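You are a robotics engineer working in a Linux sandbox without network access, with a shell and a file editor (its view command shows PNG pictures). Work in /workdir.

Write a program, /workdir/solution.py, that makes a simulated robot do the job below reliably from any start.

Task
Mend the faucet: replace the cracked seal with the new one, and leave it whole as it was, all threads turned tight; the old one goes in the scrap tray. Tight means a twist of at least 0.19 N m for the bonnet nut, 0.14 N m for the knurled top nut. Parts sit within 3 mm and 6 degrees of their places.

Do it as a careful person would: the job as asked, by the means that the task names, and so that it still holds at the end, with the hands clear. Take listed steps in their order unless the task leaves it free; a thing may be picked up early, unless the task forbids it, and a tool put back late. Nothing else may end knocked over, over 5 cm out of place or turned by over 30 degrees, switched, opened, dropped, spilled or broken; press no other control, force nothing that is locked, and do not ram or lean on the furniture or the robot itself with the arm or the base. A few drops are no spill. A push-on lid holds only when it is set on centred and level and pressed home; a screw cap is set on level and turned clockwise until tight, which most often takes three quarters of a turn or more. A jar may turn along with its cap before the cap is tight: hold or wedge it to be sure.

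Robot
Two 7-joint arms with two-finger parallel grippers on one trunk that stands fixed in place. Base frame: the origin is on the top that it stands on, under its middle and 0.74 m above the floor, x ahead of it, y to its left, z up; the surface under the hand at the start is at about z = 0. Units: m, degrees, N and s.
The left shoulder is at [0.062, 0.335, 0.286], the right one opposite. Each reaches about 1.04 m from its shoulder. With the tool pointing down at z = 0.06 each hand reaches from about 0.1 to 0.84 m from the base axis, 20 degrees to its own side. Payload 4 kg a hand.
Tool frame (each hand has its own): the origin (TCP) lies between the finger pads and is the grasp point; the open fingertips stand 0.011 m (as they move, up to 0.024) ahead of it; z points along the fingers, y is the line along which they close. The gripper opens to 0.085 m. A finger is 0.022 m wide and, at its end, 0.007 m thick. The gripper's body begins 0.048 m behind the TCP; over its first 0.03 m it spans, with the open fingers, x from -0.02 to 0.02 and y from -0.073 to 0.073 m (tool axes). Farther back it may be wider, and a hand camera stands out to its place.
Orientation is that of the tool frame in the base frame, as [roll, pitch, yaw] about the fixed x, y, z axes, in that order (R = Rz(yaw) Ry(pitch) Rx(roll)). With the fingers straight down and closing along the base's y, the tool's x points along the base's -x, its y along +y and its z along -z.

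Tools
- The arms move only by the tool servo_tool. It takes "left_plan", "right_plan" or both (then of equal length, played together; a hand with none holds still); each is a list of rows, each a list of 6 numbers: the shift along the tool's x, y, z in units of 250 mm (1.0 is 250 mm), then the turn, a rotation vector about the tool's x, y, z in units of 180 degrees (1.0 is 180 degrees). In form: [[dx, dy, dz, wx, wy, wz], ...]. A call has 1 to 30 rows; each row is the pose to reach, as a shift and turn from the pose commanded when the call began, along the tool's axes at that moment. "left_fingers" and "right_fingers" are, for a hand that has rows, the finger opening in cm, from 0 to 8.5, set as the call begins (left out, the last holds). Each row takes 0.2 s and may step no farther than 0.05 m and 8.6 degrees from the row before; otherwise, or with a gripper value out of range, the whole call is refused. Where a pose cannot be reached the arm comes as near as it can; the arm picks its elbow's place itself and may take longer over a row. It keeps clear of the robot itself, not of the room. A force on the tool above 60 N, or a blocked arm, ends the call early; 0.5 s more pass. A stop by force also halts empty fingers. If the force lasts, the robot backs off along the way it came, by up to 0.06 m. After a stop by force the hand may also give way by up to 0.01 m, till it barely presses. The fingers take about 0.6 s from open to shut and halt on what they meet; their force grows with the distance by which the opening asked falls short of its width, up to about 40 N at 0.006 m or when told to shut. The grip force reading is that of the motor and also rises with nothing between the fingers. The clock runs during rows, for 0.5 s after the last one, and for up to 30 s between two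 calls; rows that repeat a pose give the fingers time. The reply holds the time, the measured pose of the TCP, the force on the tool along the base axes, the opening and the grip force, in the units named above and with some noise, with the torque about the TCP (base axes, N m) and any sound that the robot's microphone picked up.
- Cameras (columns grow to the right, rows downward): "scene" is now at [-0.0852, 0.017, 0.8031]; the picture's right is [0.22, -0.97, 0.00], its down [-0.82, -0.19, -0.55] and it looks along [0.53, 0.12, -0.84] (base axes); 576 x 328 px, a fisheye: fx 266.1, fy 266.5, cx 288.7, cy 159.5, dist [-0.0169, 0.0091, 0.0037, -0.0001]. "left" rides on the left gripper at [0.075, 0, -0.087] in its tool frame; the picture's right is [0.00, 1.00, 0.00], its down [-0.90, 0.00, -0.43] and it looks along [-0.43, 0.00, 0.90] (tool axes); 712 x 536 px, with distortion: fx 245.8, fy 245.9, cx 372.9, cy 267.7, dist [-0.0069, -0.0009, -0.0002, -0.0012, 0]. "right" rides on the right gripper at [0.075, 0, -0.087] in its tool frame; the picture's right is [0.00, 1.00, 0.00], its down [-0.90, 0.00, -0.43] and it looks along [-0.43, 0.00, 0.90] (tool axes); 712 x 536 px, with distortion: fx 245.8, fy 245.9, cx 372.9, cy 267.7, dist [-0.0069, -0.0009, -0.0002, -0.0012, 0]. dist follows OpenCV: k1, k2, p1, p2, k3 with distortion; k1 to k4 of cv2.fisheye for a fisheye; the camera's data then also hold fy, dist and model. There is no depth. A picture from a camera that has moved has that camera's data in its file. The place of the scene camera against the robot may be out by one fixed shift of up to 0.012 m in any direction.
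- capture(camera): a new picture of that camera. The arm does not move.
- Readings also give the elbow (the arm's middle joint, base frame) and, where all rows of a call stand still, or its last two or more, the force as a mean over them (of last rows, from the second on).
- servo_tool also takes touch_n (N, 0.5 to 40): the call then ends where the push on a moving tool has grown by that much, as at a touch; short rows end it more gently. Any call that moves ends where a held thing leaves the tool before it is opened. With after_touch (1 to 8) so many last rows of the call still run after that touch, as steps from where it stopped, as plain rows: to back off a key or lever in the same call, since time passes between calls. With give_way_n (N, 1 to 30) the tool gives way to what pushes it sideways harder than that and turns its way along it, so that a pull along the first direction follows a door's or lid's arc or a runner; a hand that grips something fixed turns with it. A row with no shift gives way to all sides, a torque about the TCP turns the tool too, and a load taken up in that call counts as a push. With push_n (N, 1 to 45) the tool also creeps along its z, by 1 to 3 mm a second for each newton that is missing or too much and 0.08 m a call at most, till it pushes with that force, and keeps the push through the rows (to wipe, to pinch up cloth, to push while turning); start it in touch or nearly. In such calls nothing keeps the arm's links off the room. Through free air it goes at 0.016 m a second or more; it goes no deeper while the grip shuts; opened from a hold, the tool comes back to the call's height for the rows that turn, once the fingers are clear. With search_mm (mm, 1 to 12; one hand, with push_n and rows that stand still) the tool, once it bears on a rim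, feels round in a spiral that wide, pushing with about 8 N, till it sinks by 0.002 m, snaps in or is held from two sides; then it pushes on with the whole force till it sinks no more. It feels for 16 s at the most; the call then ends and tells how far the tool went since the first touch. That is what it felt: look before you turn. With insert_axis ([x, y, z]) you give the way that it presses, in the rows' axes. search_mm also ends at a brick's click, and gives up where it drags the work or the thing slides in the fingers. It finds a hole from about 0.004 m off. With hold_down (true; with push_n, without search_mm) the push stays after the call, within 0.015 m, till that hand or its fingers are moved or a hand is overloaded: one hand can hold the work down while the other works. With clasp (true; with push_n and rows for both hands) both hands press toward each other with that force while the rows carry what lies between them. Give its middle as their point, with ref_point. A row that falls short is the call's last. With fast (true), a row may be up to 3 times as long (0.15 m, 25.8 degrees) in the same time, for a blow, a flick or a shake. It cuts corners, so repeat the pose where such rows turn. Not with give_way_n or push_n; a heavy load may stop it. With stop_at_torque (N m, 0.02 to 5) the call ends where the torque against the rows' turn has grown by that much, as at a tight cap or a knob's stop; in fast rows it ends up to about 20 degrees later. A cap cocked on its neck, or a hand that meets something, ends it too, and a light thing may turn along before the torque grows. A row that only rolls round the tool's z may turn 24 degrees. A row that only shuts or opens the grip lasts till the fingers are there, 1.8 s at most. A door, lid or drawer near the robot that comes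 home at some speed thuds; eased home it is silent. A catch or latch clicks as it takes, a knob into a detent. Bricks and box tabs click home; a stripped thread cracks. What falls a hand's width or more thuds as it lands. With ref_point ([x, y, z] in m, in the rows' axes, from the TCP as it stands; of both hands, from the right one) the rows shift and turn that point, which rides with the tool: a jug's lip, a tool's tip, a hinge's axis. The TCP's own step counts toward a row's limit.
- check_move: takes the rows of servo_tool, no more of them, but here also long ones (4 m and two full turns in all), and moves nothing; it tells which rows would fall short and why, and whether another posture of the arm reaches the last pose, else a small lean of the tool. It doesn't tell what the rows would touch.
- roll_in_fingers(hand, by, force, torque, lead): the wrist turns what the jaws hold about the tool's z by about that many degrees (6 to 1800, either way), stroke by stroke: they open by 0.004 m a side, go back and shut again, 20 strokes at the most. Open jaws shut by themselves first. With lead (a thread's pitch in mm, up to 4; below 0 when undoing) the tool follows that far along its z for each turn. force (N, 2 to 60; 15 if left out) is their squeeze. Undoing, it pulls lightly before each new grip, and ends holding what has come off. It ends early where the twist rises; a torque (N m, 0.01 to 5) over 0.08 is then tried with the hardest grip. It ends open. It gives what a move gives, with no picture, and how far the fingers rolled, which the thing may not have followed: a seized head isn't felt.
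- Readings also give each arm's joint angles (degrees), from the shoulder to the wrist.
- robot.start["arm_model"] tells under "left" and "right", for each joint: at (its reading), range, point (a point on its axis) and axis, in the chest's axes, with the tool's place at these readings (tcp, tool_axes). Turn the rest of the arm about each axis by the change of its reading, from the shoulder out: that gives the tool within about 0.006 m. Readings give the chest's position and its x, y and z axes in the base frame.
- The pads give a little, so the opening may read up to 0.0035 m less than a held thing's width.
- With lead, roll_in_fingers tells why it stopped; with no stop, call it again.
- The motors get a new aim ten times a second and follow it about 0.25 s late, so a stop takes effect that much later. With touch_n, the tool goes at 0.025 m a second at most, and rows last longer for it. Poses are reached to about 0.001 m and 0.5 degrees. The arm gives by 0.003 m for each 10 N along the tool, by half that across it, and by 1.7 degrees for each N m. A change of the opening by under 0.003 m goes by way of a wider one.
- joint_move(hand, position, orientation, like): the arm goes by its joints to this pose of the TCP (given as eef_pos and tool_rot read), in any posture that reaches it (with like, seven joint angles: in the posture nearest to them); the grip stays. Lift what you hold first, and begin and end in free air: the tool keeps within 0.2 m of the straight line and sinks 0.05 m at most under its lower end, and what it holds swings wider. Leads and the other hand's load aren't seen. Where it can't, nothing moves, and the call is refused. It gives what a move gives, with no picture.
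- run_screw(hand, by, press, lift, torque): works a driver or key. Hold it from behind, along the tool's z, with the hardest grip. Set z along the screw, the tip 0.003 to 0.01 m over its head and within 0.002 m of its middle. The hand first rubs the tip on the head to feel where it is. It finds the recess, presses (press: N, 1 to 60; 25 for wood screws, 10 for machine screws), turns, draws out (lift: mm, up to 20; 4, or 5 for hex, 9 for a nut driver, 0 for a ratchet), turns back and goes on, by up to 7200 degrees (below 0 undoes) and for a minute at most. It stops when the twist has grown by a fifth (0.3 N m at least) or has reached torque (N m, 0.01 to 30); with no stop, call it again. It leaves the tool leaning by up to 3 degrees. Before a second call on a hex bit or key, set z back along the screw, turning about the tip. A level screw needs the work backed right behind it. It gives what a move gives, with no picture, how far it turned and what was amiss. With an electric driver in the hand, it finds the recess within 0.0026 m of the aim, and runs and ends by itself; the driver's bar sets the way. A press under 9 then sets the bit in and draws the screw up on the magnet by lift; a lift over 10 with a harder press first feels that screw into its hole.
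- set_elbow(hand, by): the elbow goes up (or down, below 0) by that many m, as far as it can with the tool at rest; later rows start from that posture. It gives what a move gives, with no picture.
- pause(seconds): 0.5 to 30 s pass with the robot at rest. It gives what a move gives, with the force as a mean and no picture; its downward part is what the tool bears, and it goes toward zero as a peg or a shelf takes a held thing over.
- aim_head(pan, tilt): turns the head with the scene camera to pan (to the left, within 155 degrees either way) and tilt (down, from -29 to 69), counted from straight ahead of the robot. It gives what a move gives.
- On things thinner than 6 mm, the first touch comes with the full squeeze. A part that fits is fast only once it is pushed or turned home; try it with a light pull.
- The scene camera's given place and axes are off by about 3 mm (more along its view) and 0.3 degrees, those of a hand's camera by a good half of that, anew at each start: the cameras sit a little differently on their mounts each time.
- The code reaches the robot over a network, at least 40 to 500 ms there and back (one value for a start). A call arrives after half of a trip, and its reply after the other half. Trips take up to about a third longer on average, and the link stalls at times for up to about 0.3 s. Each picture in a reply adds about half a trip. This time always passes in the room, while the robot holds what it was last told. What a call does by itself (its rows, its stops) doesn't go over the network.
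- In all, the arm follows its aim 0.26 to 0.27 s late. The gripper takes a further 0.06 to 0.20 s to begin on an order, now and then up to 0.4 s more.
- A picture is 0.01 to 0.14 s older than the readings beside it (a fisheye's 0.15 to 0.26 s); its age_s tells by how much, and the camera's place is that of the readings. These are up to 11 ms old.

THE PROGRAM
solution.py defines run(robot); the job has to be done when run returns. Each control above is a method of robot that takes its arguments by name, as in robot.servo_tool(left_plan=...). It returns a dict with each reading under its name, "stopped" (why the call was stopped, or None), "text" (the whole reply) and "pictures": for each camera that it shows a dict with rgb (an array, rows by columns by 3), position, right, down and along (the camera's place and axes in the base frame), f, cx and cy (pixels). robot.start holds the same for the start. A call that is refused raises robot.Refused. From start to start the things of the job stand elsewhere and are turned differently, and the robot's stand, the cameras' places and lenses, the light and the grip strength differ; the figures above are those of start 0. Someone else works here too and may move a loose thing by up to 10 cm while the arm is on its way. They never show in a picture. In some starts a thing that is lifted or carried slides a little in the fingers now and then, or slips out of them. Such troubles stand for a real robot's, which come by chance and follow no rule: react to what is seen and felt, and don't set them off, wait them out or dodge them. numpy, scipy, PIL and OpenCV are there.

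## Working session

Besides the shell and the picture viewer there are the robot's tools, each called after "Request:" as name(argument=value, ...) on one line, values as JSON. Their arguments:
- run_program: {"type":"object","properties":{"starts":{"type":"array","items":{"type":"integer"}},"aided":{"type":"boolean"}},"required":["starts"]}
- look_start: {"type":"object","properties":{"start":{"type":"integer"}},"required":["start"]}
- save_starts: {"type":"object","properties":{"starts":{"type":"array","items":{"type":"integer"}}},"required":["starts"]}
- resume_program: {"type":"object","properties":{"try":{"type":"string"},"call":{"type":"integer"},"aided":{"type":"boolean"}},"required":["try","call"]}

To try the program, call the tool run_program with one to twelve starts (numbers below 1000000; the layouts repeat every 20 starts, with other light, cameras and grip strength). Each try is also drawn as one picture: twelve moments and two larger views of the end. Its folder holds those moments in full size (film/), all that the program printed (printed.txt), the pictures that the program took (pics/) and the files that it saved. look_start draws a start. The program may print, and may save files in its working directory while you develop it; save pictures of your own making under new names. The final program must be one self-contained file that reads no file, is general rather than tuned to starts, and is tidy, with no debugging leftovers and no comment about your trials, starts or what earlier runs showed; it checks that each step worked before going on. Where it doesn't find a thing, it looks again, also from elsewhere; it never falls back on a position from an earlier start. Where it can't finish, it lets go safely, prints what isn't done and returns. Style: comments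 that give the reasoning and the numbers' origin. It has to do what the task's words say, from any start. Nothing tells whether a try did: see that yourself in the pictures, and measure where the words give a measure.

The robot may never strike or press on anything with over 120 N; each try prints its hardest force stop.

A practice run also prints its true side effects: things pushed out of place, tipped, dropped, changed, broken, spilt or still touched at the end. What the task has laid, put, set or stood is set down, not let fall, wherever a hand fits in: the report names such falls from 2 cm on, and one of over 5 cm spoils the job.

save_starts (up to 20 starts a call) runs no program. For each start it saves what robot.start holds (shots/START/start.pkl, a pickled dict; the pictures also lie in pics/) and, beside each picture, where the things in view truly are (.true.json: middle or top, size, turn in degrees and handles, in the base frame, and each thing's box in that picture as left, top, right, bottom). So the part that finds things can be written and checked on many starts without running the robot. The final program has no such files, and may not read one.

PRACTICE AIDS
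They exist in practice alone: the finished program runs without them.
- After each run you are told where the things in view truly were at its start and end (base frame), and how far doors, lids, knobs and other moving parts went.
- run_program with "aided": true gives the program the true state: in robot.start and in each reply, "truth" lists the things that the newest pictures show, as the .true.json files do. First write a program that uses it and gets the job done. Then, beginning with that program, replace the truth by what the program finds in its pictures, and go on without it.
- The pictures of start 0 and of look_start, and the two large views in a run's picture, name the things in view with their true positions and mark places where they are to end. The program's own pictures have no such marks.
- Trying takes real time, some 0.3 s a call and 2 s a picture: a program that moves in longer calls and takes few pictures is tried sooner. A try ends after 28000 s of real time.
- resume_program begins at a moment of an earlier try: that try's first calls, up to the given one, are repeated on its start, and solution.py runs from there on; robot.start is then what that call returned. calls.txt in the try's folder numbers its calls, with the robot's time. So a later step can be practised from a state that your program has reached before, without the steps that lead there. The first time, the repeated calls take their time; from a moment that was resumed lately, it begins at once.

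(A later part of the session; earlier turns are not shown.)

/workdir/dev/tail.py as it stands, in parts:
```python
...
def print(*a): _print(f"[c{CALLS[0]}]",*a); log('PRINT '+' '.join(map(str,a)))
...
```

```bash
cd /workdir; ls runs/031_start112 runs/031_start112/film; tail -32 runs/031_start112/calls.txt | cut -c1-260; cat runs/031_start*/printed.txt | sort | uniq -c
```

```text
runs/031_start112:
calls.txt
film
film.png
pics
printed.txt
solution.py

runs/031_start112/film:
00_0s.png
01_40s.png
02_64s.png
03_105s.png
04_161s.png
05_201s.png
06_288s.png
07_361s.png
08_504s.png
09_697s.png
10_775s.png
11_901s.png
392 791.4 s servo_tool
393 792.6 s servo_tool
394 792.7 s capture
395 794.1 s servo_tool
396 796.7 s servo_tool
397 803.3 s servo_tool
398 804.7 s servo_tool
399 805.7 s servo_tool
400 810.9 s servo_tool
401 818.0 s servo_tool
402 823.6 s servo_tool
403 829.8 s servo_tool
404 835.4 s servo_tool
405 841.3 s servo_tool
406 847.0 s servo_tool
407 853.1 s servo_tool
408 858.7 s servo_tool
409 864.6 s servo_tool
410 870.2 s servo_tool
411 876.3 s servo_tool
412 882.0 s servo_tool
413 887.5 s servo_tool
414 889.0 s servo_tool
415 890.4 s servo_tool
416 891.8 s servo_tool
417 893.2 s servo_tool
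418 894.6 s servo_tool
419 896.1 s servo_tool
420 897.1 s servo_tool
421 898.1 s servo_tool
422 899.1 s servo_tool
423 900.7 s servo_tool
     12 The faucet has its new seal and is whole again; the cracked seal lies in the tray.
```

View /workdir/runs/031_start128/film.png

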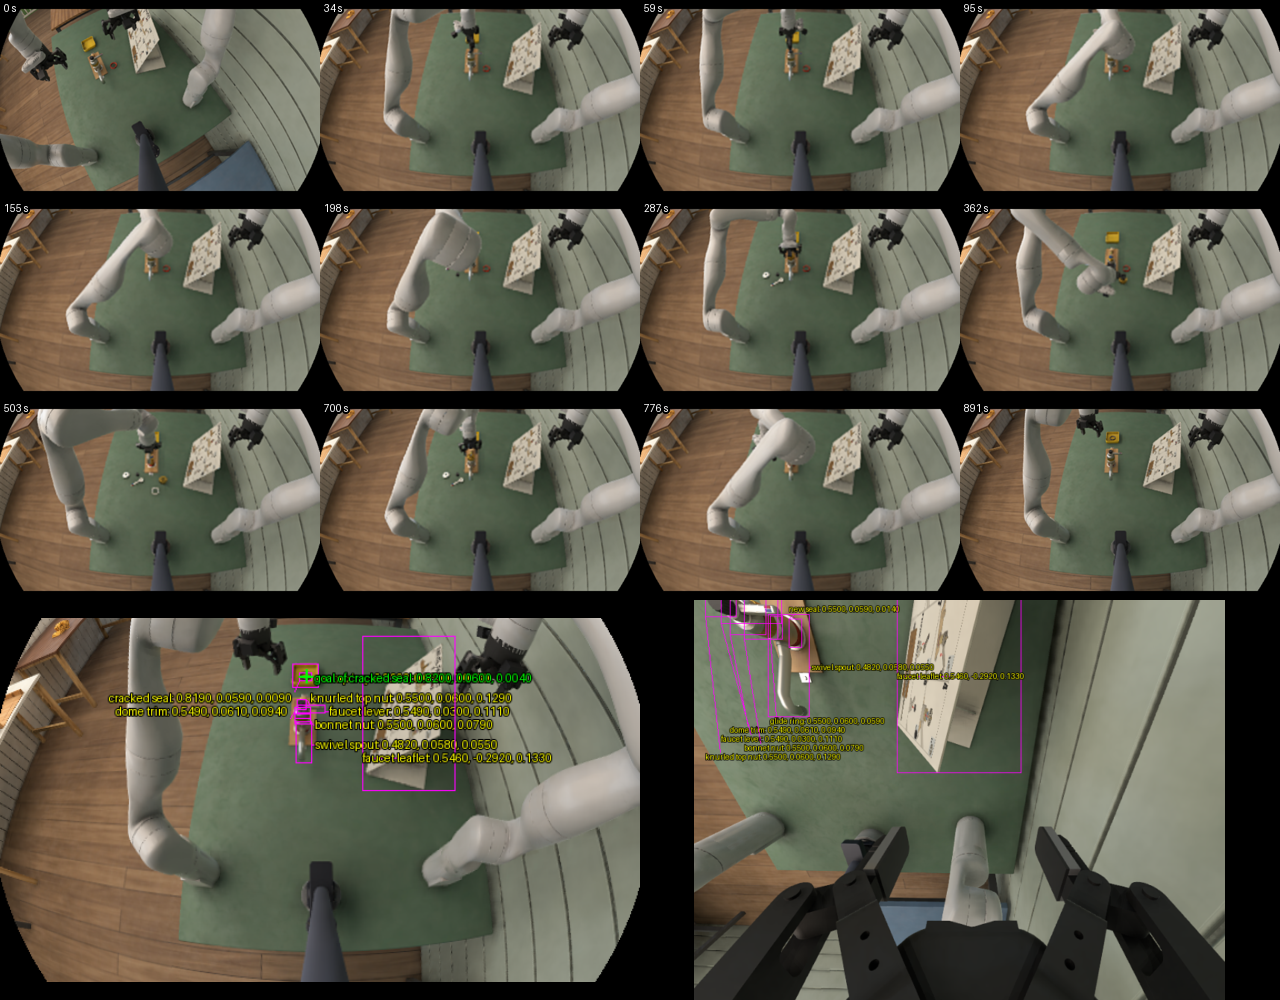

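```bash
cd /workdir; cmp solution.py old/final_031.py && cmp solution.py runs/031_start112/solution.py && echo same; python3 - <<'EOF'
import glob,numpy as np
for d in sorted(glob.glob('/workdir/runs/031_*')):
    L=[l.split() for l in open(d+'/calls.txt') if l[0].isdigit()]
    n=[int(l[0]) for l in L]; t=np.array([float(l[1]) for l in L]); k=[l[3] for l in L]; dt=np.r_[0,np.diff(t)]
    runs=[];i=0
    while i<len(L):
        j=i
        while j<len(L) and k[j]=='servo_tool' and dt[j]>3.6: j+=1
        if j-i>=10: runs.append(j)
        i=j+1
    print(d[-3:])
    for j in runs[-2:]: print('   ',' '.join(f'{n[m]}:{dt[m]:.1f}{"" if k[m]=="servo_tool" else k[m][:2]}' for m in range(j-2,min(j+15,len(L)))))
EOF
cat > dev/twist.py <<'EOF'
import numpy as np
def run(robot):
    s = robot.start
    t = [robot.pause(seconds=0.5)["left_torque"][2] for _ in range(10)]
    print("tcp", s["left_eef_pos"], "width", s["left_width"], "twist then", s["left_torque"][2], "mean at rest", round(float(np.mean(t)), 3), t)
EOF
```

```text
same
112
    121:6.3 122:6.1 123:1.4 124:1.0 125:0.4ch 126:1.3 127:1.8 128:0.1ca 129:1.7 130:1.6 131:1.4 132:1.0 133:1.0 134:0.1ch 135:1.5 136:3.8 137:1.4
    412:5.7 413:5.5 414:1.5 415:1.4 416:1.4 417:1.4 418:1.4 419:1.5 420:1.0 421:1.0 422:1.0 423:1.6
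113
    308:5.9 309:5.8 310:1.4 311:1.5 312:1.4 313:1.4 314:1.4 315:1.5 316:1.2 317:1.0 318:0.1ch 319:0.1ch 320:2.0 321:3.2 322:1.7 323:0.1ca 324:1.4
    395:6.0 396:5.5 397:1.4 398:1.5 399:1.4 400:1.5 401:1.4 402:1.4 403:1.5 404:1.2 405:1.1 406:1.1 407:2.2
114
    291:5.6 292:5.6 293:1.4 294:1.4 295:2.2 296:1.4 297:1.5 298:1.4 299:1.7 300:1.1 301:0.0ch 302:0.2ch 303:1.2 304:3.0 305:1.6 306:0.1ca 307:1.4
    375:5.4 376:5.4 377:1.4 378:1.5 379:1.4 380:1.4 381:1.4 382:1.0 383:1.0 384:1.0 385:1.6
115
    306:5.8 307:5.8 308:1.4 309:1.3 310:1.4 311:1.4 312:1.3 313:1.4 314:1.2 315:0.9 316:0.1ch 317:0.1ch 318:1.1 319:3.2 320:1.6 321:0.0ca 322:1.3
    391:6.1 392:5.5 393:1.4 394:1.4 395:1.3 396:1.4 397:1.4 398:1.3 399:1.0 400:1.0 401:0.9 402:1.5
116
    288:5.9 289:6.0 290:1.4 291:1.5 292:1.4 293:1.5 294:1.4 295:1.5 296:1.2 297:1.1 298:0.1ch 299:0.2ch 300:1.2 301:1.9 302:1.7 303:0.1ca 304:1.4
    372:5.8 373:5.5 374:1.5 375:1.4 376:1.5 377:1.4 378:1.5 379:1.4 380:1.5 381:1.4 382:1.1 383:1.0 384:1.1 385:1.6
117
    123:5.3 124:5.8 125:1.4 126:1.0 127:0.4ch 128:1.2 129:2.0 130:0.1ca 131:0.6ch 132:2.0 133:0.0ca 134:1.7 135:1.6 136:1.5 137:1.2 138:0.9 139:0.2ch
    393:5.2 394:5.4 395:1.4 396:1.4 397:1.4 398:1.4 399:1.4 400:1.4 401:1.5 402:1.0 403:1.0 404:1.6
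118
    295:5.5 296:5.7 297:1.4 298:1.5 299:1.4 300:1.5 301:1.5 302:2.2 303:2.0 304:1.1 305:0.1ch 306:0.1ch 307:1.3 308:3.1 309:1.6 310:0.2ca 311:1.4
    383:5.6 384:5.7 385:1.4 386:1.5 387:1.4 388:1.5 389:1.4 390:2.2 391:1.6 392:1.5 393:1.4 394:1.9 395:1.1 396:1.1 397:1.6
119
    121:5.6 122:6.6 123:1.4 124:1.1 125:0.4ch 126:1.2 127:2.2 128:0.2ca 129:1.7 130:1.6 131:1.9 132:1.5 133:1.0 134:0.2ch 135:1.4 136:3.9 137:1.4
    402:5.6 403:5.5 404:1.4 405:1.4 406:1.5 407:1.4 408:1.4 409:1.5 410:1.0 411:1.0 412:1.1 413:1.6
122
    301:5.1 302:5.6 303:1.5 304:1.4 305:1.5 306:1.4 307:1.5 308:1.5 309:1.3 310:1.0 311:0.1ch 312:0.2ch 313:1.2 314:2.1 315:1.6 316:0.2ca 317:1.4
    383:5.0 384:5.7 385:1.5 386:1.4 387:1.5 388:1.5 389:1.5 390:1.5 391:1.4 392:1.5 393:1.0 394:1.1 395:1.0 396:1.5
123
    312:5.9 313:6.1 314:1.5 315:1.4 316:1.5 317:1.5 318:1.5 319:1.4 320:1.1 321:1.1 322:0.1ch 323:0.2ch 324:1.3 325:3.3 326:1.6 327:0.2ca 328:1.5
    397:6.0 398:5.7 399:1.4 400:1.5 401:1.5 402:1.5 403:1.4 404:1.5 405:1.5 406:1.5 407:1.4 408:1.1 409:1.2 410:1.1 411:1.6
128
    299:5.7 300:5.1 301:1.5 302:1.5 303:1.4 304:1.5 305:1.5 306:2.2 307:1.9 308:1.0 309:0.2ch 310:0.2ch 311:1.3 312:2.8 313:1.7 314:0.3ca 315:1.5
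    384:5.6 385:5.6 386:1.5 387:1.5 388:1.5 389:1.4 390:1.5 391:1.5 392:1.6 393:1.1 394:1.0 395:2.3
130
    301:5.5 302:6.4 303:1.6 304:1.5 305:1.5 306:1.6 307:1.6 308:1.5 309:1.7 310:1.1 311:0.2ch 312:0.3ch 313:1.3 314:2.7 315:1.8 316:0.2ca 317:1.6
    390:5.5 391:5.9 392:1.5 393:1.5 394:1.6 395:1.5 396:1.5 397:1.5 398:1.5 399:1.2 400:1.1 401:1.1 402:1.7
```

```bash
cd /workdir; cp dev/twist.py solution.py
```

```text
(no output)
```

Request:
resume_program(try="031_start117", call=400)

```text
start 117: the program ran to its end; ended at 862 s after 10 calls; force stops 0; side effects: wf top is still touched; picture: runs/032_start117/film.png
truly, at the start (base frame, m): new seal middle [0.297, 0.125, 0.005], turned -107.0 degrees; swivel spout middle [0.381, 0.06, 0.055], turned -180.0 degrees; glide ring middle [0.449, 0.06, 0.059], turned -180.0 degrees; dome trim middle [0.45, 0.06, 0.094], turned 180.0 degrees; faucet lever middle [0.45, 0.03, 0.111], turned 180.0 degrees; bonnet nut middle [0.45, 0.06, 0.079], turned -180.0 degrees; knurled top nut middle [0.45, 0.06, 0.129], turned -180.0 degrees; cracked seal middle [0.45, 0.06, 0.014], turned 180.0 degrees; scrap tray top [0.72, 0.06, 0.004], turned -180.0 degrees; faucet leaflet middle [0.543, -0.176, 0.133], turned -174.0 degrees
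truly, at the end (base frame, m): new seal middle [0.45, 0.06, 0.014], turned -94.0 degrees; swivel spout middle [0.382, 0.059, 0.055], turned -180.0 degrees; glide ring middle [0.45, 0.06, 0.059], turned 78.0 degrees; dome trim middle [0.45, 0.06, 0.094], turned -75.0 degrees; faucet lever middle [0.45, 0.03, 0.111], turned 179.0 degrees; bonnet nut middle [0.45, 0.06, 0.079], turned 68.0 degrees; knurled top nut middle [0.45, 0.06, 0.129], turned 56.0 degrees; cracked seal middle [0.717, 0.06, 0.009], turned -180.0 degrees; scrap tray top [0.72, 0.06, 0.004], turned -180.0 degrees; faucet leaflet middle [0.543, -0.176, 0.133], turned -174.0 degrees; scrap tray middle [0.72, 0.06, 0.013], turned -180.0 degrees
tcp [0.4499, 0.0601, 0.1466] width 0.0235 twist then 0.39 mean at rest 0.27 [0.34, 0.32, 0.29, 0.27, 0.27, 0.3, 0.25, 0.25, 0.19, 0.22]
```

Request:
resume_program(try="031_start122", call=392)

```text
start 122: the program ran to its end; ended at 834 s after 10 calls; force stops 0; side effects: wf top is still touched; picture: runs/033_start122/film.png
truly, at the start (base frame, m): new seal middle [0.335, 0.164, 0.005], turned -7.0 degrees; swivel spout middle [0.16, 0.119, 0.055], turned 90.0 degrees; glide ring middle [0.16, 0.051, 0.059], turned 90.0 degrees; dome trim middle [0.16, 0.05, 0.094], turned 90.0 degrees; faucet lever middle [0.13, 0.05, 0.111], turned 90.0 degrees; bonnet nut middle [0.16, 0.05, 0.079], turned 90.0 degrees; knurled top nut middle [0.16, 0.05, 0.129], turned 90.0 degrees; cracked seal middle [0.16, 0.05, 0.014], turned 90.0 degrees; scrap tray top [0.16, -0.22, 0.004], turned 90.0 degrees
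truly, at the end (base frame, m): new seal middle [0.16, 0.05, 0.014], turned -10.0 degrees; swivel spout middle [0.158, 0.118, 0.055], turned 91.0 degrees; glide ring middle [0.16, 0.05, 0.059], turned 117.0 degrees; dome trim middle [0.16, 0.049, 0.094], turned 91.0 degrees; faucet lever middle [0.13, 0.052, 0.111], turned 86.0 degrees; bonnet nut middle [0.16, 0.05, 0.079], turned -26.0 degrees; knurled top nut middle [0.16, 0.05, 0.129], turned -39.0 degrees; cracked seal middle [0.156, -0.22, 0.009], turned 89.0 degrees; scrap tray top [0.16, -0.22, 0.004], turned 90.0 degrees; scrap tray middle [0.16, -0.22, 0.013], turned 90.0 degrees; faucet leaflet middle [-0.216, 0.085, 0.133], turned 77.0 degrees
tcp [0.1602, 0.0497, 0.1475] width 0.0236 twist then 0.33 mean at rest 0.151 [0.31, 0.21, 0.18, 0.16, 0.12, 0.11, 0.1, 0.13, 0.09, 0.1]
```

Request:
resume_program(try="031_start118", call=393)

```text
start 118: the program ran to its end; ended at 883 s after 10 calls; force stops 0; side effects: wf top is still touched; picture: runs/034_start118/film.png
truly, at the start (base frame, m): new seal middle [0.335, 0.125, 0.005], turned 52.0 degrees; swivel spout middle [0.531, 0.11, 0.055], turned -180.0 degrees; glide ring middle [0.599, 0.11, 0.059], turned -180.0 degrees; dome trim middle [0.6, 0.11, 0.094], turned 180.0 degrees; faucet lever middle [0.6, 0.08, 0.111], turned 180.0 degrees; bonnet nut middle [0.6, 0.11, 0.079], turned -180.0 degrees; knurled top nut middle [0.6, 0.11, 0.129], turned -180.0 degrees; cracked seal middle [0.6, 0.11, 0.014], turned 180.0 degrees; scrap tray top [0.87, 0.11, 0.004], turned -180.0 degrees; faucet leaflet middle [0.626, -0.196, 0.133], turned 168.0 degrees
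truly, at the end (base frame, m): new seal middle [0.6, 0.11, 0.014], turned 48.0 degrees; swivel spout middle [0.532, 0.108, 0.055], turned -179.0 degrees; glide ring middle [0.6, 0.11, 0.059], turned -149.0 degrees; dome trim middle [0.6, 0.11, 0.094], turned 180.0 degrees; faucet lever middle [0.598, 0.08, 0.111], turned 176.0 degrees; bonnet nut middle [0.6, 0.11, 0.079], turned 51.0 degrees; knurled top nut middle [0.6, 0.11, 0.129], turned 5.0 degrees; cracked seal middle [0.871, 0.11, 0.009], turned -135.0 degrees; scrap tray top [0.87, 0.11, 0.004], turned 180.0 degrees; scrap tray middle [0.87, 0.11, 0.013], turned 180.0 degrees; faucet leaflet middle [0.626, -0.196, 0.133], turned 168.0 degrees
tcp [0.6005, 0.1097, 0.1466] width 0.0235 twist then 0.33 mean at rest 0.174 [0.28, 0.25, 0.19, 0.14, 0.22, 0.23, 0.18, 0.13, 0.08, 0.04]
```

Request:
resume_program(try="031_start130", call=308)

```text
start 130: the program ran to its end; ended at 717 s after 10 calls; force stops 0; side effects: wf nut is still touched; picture: runs/035_start130/film.png
truly, at the start (base frame, m): new seal middle [0.354, 0.123, 0.005], turned 105.0 degrees; swivel spout middle [0.431, 0.06, 0.055], turned -180.0 degrees; glide ring middle [0.499, 0.06, 0.059], turned -180.0 degrees; dome trim middle [0.5, 0.06, 0.094], turned 180.0 degrees; faucet lever middle [0.5, 0.03, 0.111], turned 180.0 degrees; bonnet nut middle [0.5, 0.06, 0.079], turned -180.0 degrees; knurled top nut middle [0.5, 0.06, 0.129], turned -180.0 degrees; cracked seal middle [0.5, 0.06, 0.014], turned 180.0 degrees; scrap tray top [0.77, 0.06, 0.004], turned -180.0 degrees; faucet leaflet middle [0.578, -0.213, 0.133], turned 171.0 degrees
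truly, at the end (base frame, m): new seal middle [0.5, 0.06, 0.014], turned 178.0 degrees; swivel spout middle [0.432, 0.058, 0.055], turned -179.0 degrees; glide ring middle [0.5, 0.06, 0.059], turned 99.0 degrees; dome trim middle [0.275, 0.044, 0.009], turned 150.0 degrees; faucet lever middle [0.412, 0.246, 0.008], turned 105.0 degrees; bonnet nut middle [0.5, 0.06, 0.079], turned 65.0 degrees; knurled top nut middle [0.409, 0.196, 0.009], turned 0.0 degrees; cracked seal middle [0.772, 0.057, 0.009], turned -163.0 degrees; scrap tray top [0.77, 0.06, 0.004], turned -180.0 degrees; faucet leaflet middle [0.578, -0.213, 0.133], turned 171.0 degrees; scrap tray middle [0.77, 0.06, 0.013], turned -180.0 degrees
tcp [0.4992, 0.0603, 0.0901] width 0.0482 twist then 0.81 mean at rest 0.773 [0.78, 0.74, 0.8, 0.77, 0.79, 0.78, 0.84, 0.71, 0.82, 0.7]
```

Request:
resume_program(try="031_start118", call=302)

```text
start 118: the program ran to its end; ended at 687 s after 10 calls; force stops 0; side effects: wf nut is still touched; picture: runs/036_start118/film.png
truly, at the start (base frame, m): new seal middle [0.335, 0.125, 0.005], turned 52.0 degrees; swivel spout middle [0.531, 0.11, 0.055], turned -180.0 degrees; glide ring middle [0.599, 0.11, 0.059], turned -180.0 degrees; dome trim middle [0.6, 0.11, 0.094], turned 180.0 degrees; faucet lever middle [0.6, 0.08, 0.111], turned 180.0 degrees; bonnet nut middle [0.6, 0.11, 0.079], turned -180.0 degrees; knurled top nut middle [0.6, 0.11, 0.129], turned -180.0 degrees; cracked seal middle [0.6, 0.11, 0.014], turned 180.0 degrees; scrap tray top [0.87, 0.11, 0.004], turned -180.0 degrees; faucet leaflet middle [0.626, -0.196, 0.133], turned 168.0 degrees
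truly, at the end (base frame, m): new seal middle [0.6, 0.11, 0.014], turned 48.0 degrees; swivel spout middle [0.532, 0.108, 0.055], turned -179.0 degrees; glide ring middle [0.6, 0.11, 0.059], turned -149.0 degrees; dome trim middle [0.511, 0.275, 0.009], turned 180.0 degrees; faucet lever middle [0.435, 0.196, 0.008], turned 30.0 degrees; bonnet nut middle [0.6, 0.11, 0.079], turned 51.0 degrees; knurled top nut middle [0.51, 0.2, 0.009], turned 8.0 degrees; cracked seal middle [0.871, 0.11, 0.009], turned -135.0 degrees; scrap tray top [0.87, 0.11, 0.004], turned 180.0 degrees; scrap tray middle [0.87, 0.11, 0.013], turned 180.0 degrees; faucet leaflet middle [0.626, -0.196, 0.133], turned 168.0 degrees
tcp [0.6004, 0.11, 0.0904] width 0.0483 twist then 0.83 mean at rest 0.774 [0.8, 0.78, 0.85, 0.72, 0.77, 0.77, 0.8, 0.74, 0.71, 0.8]
```

```bash
cd /workdir; cp old/final_031.py solution.py; cmp solution.py runs/031_start112/solution.py && echo restored
```

```text
restored
```

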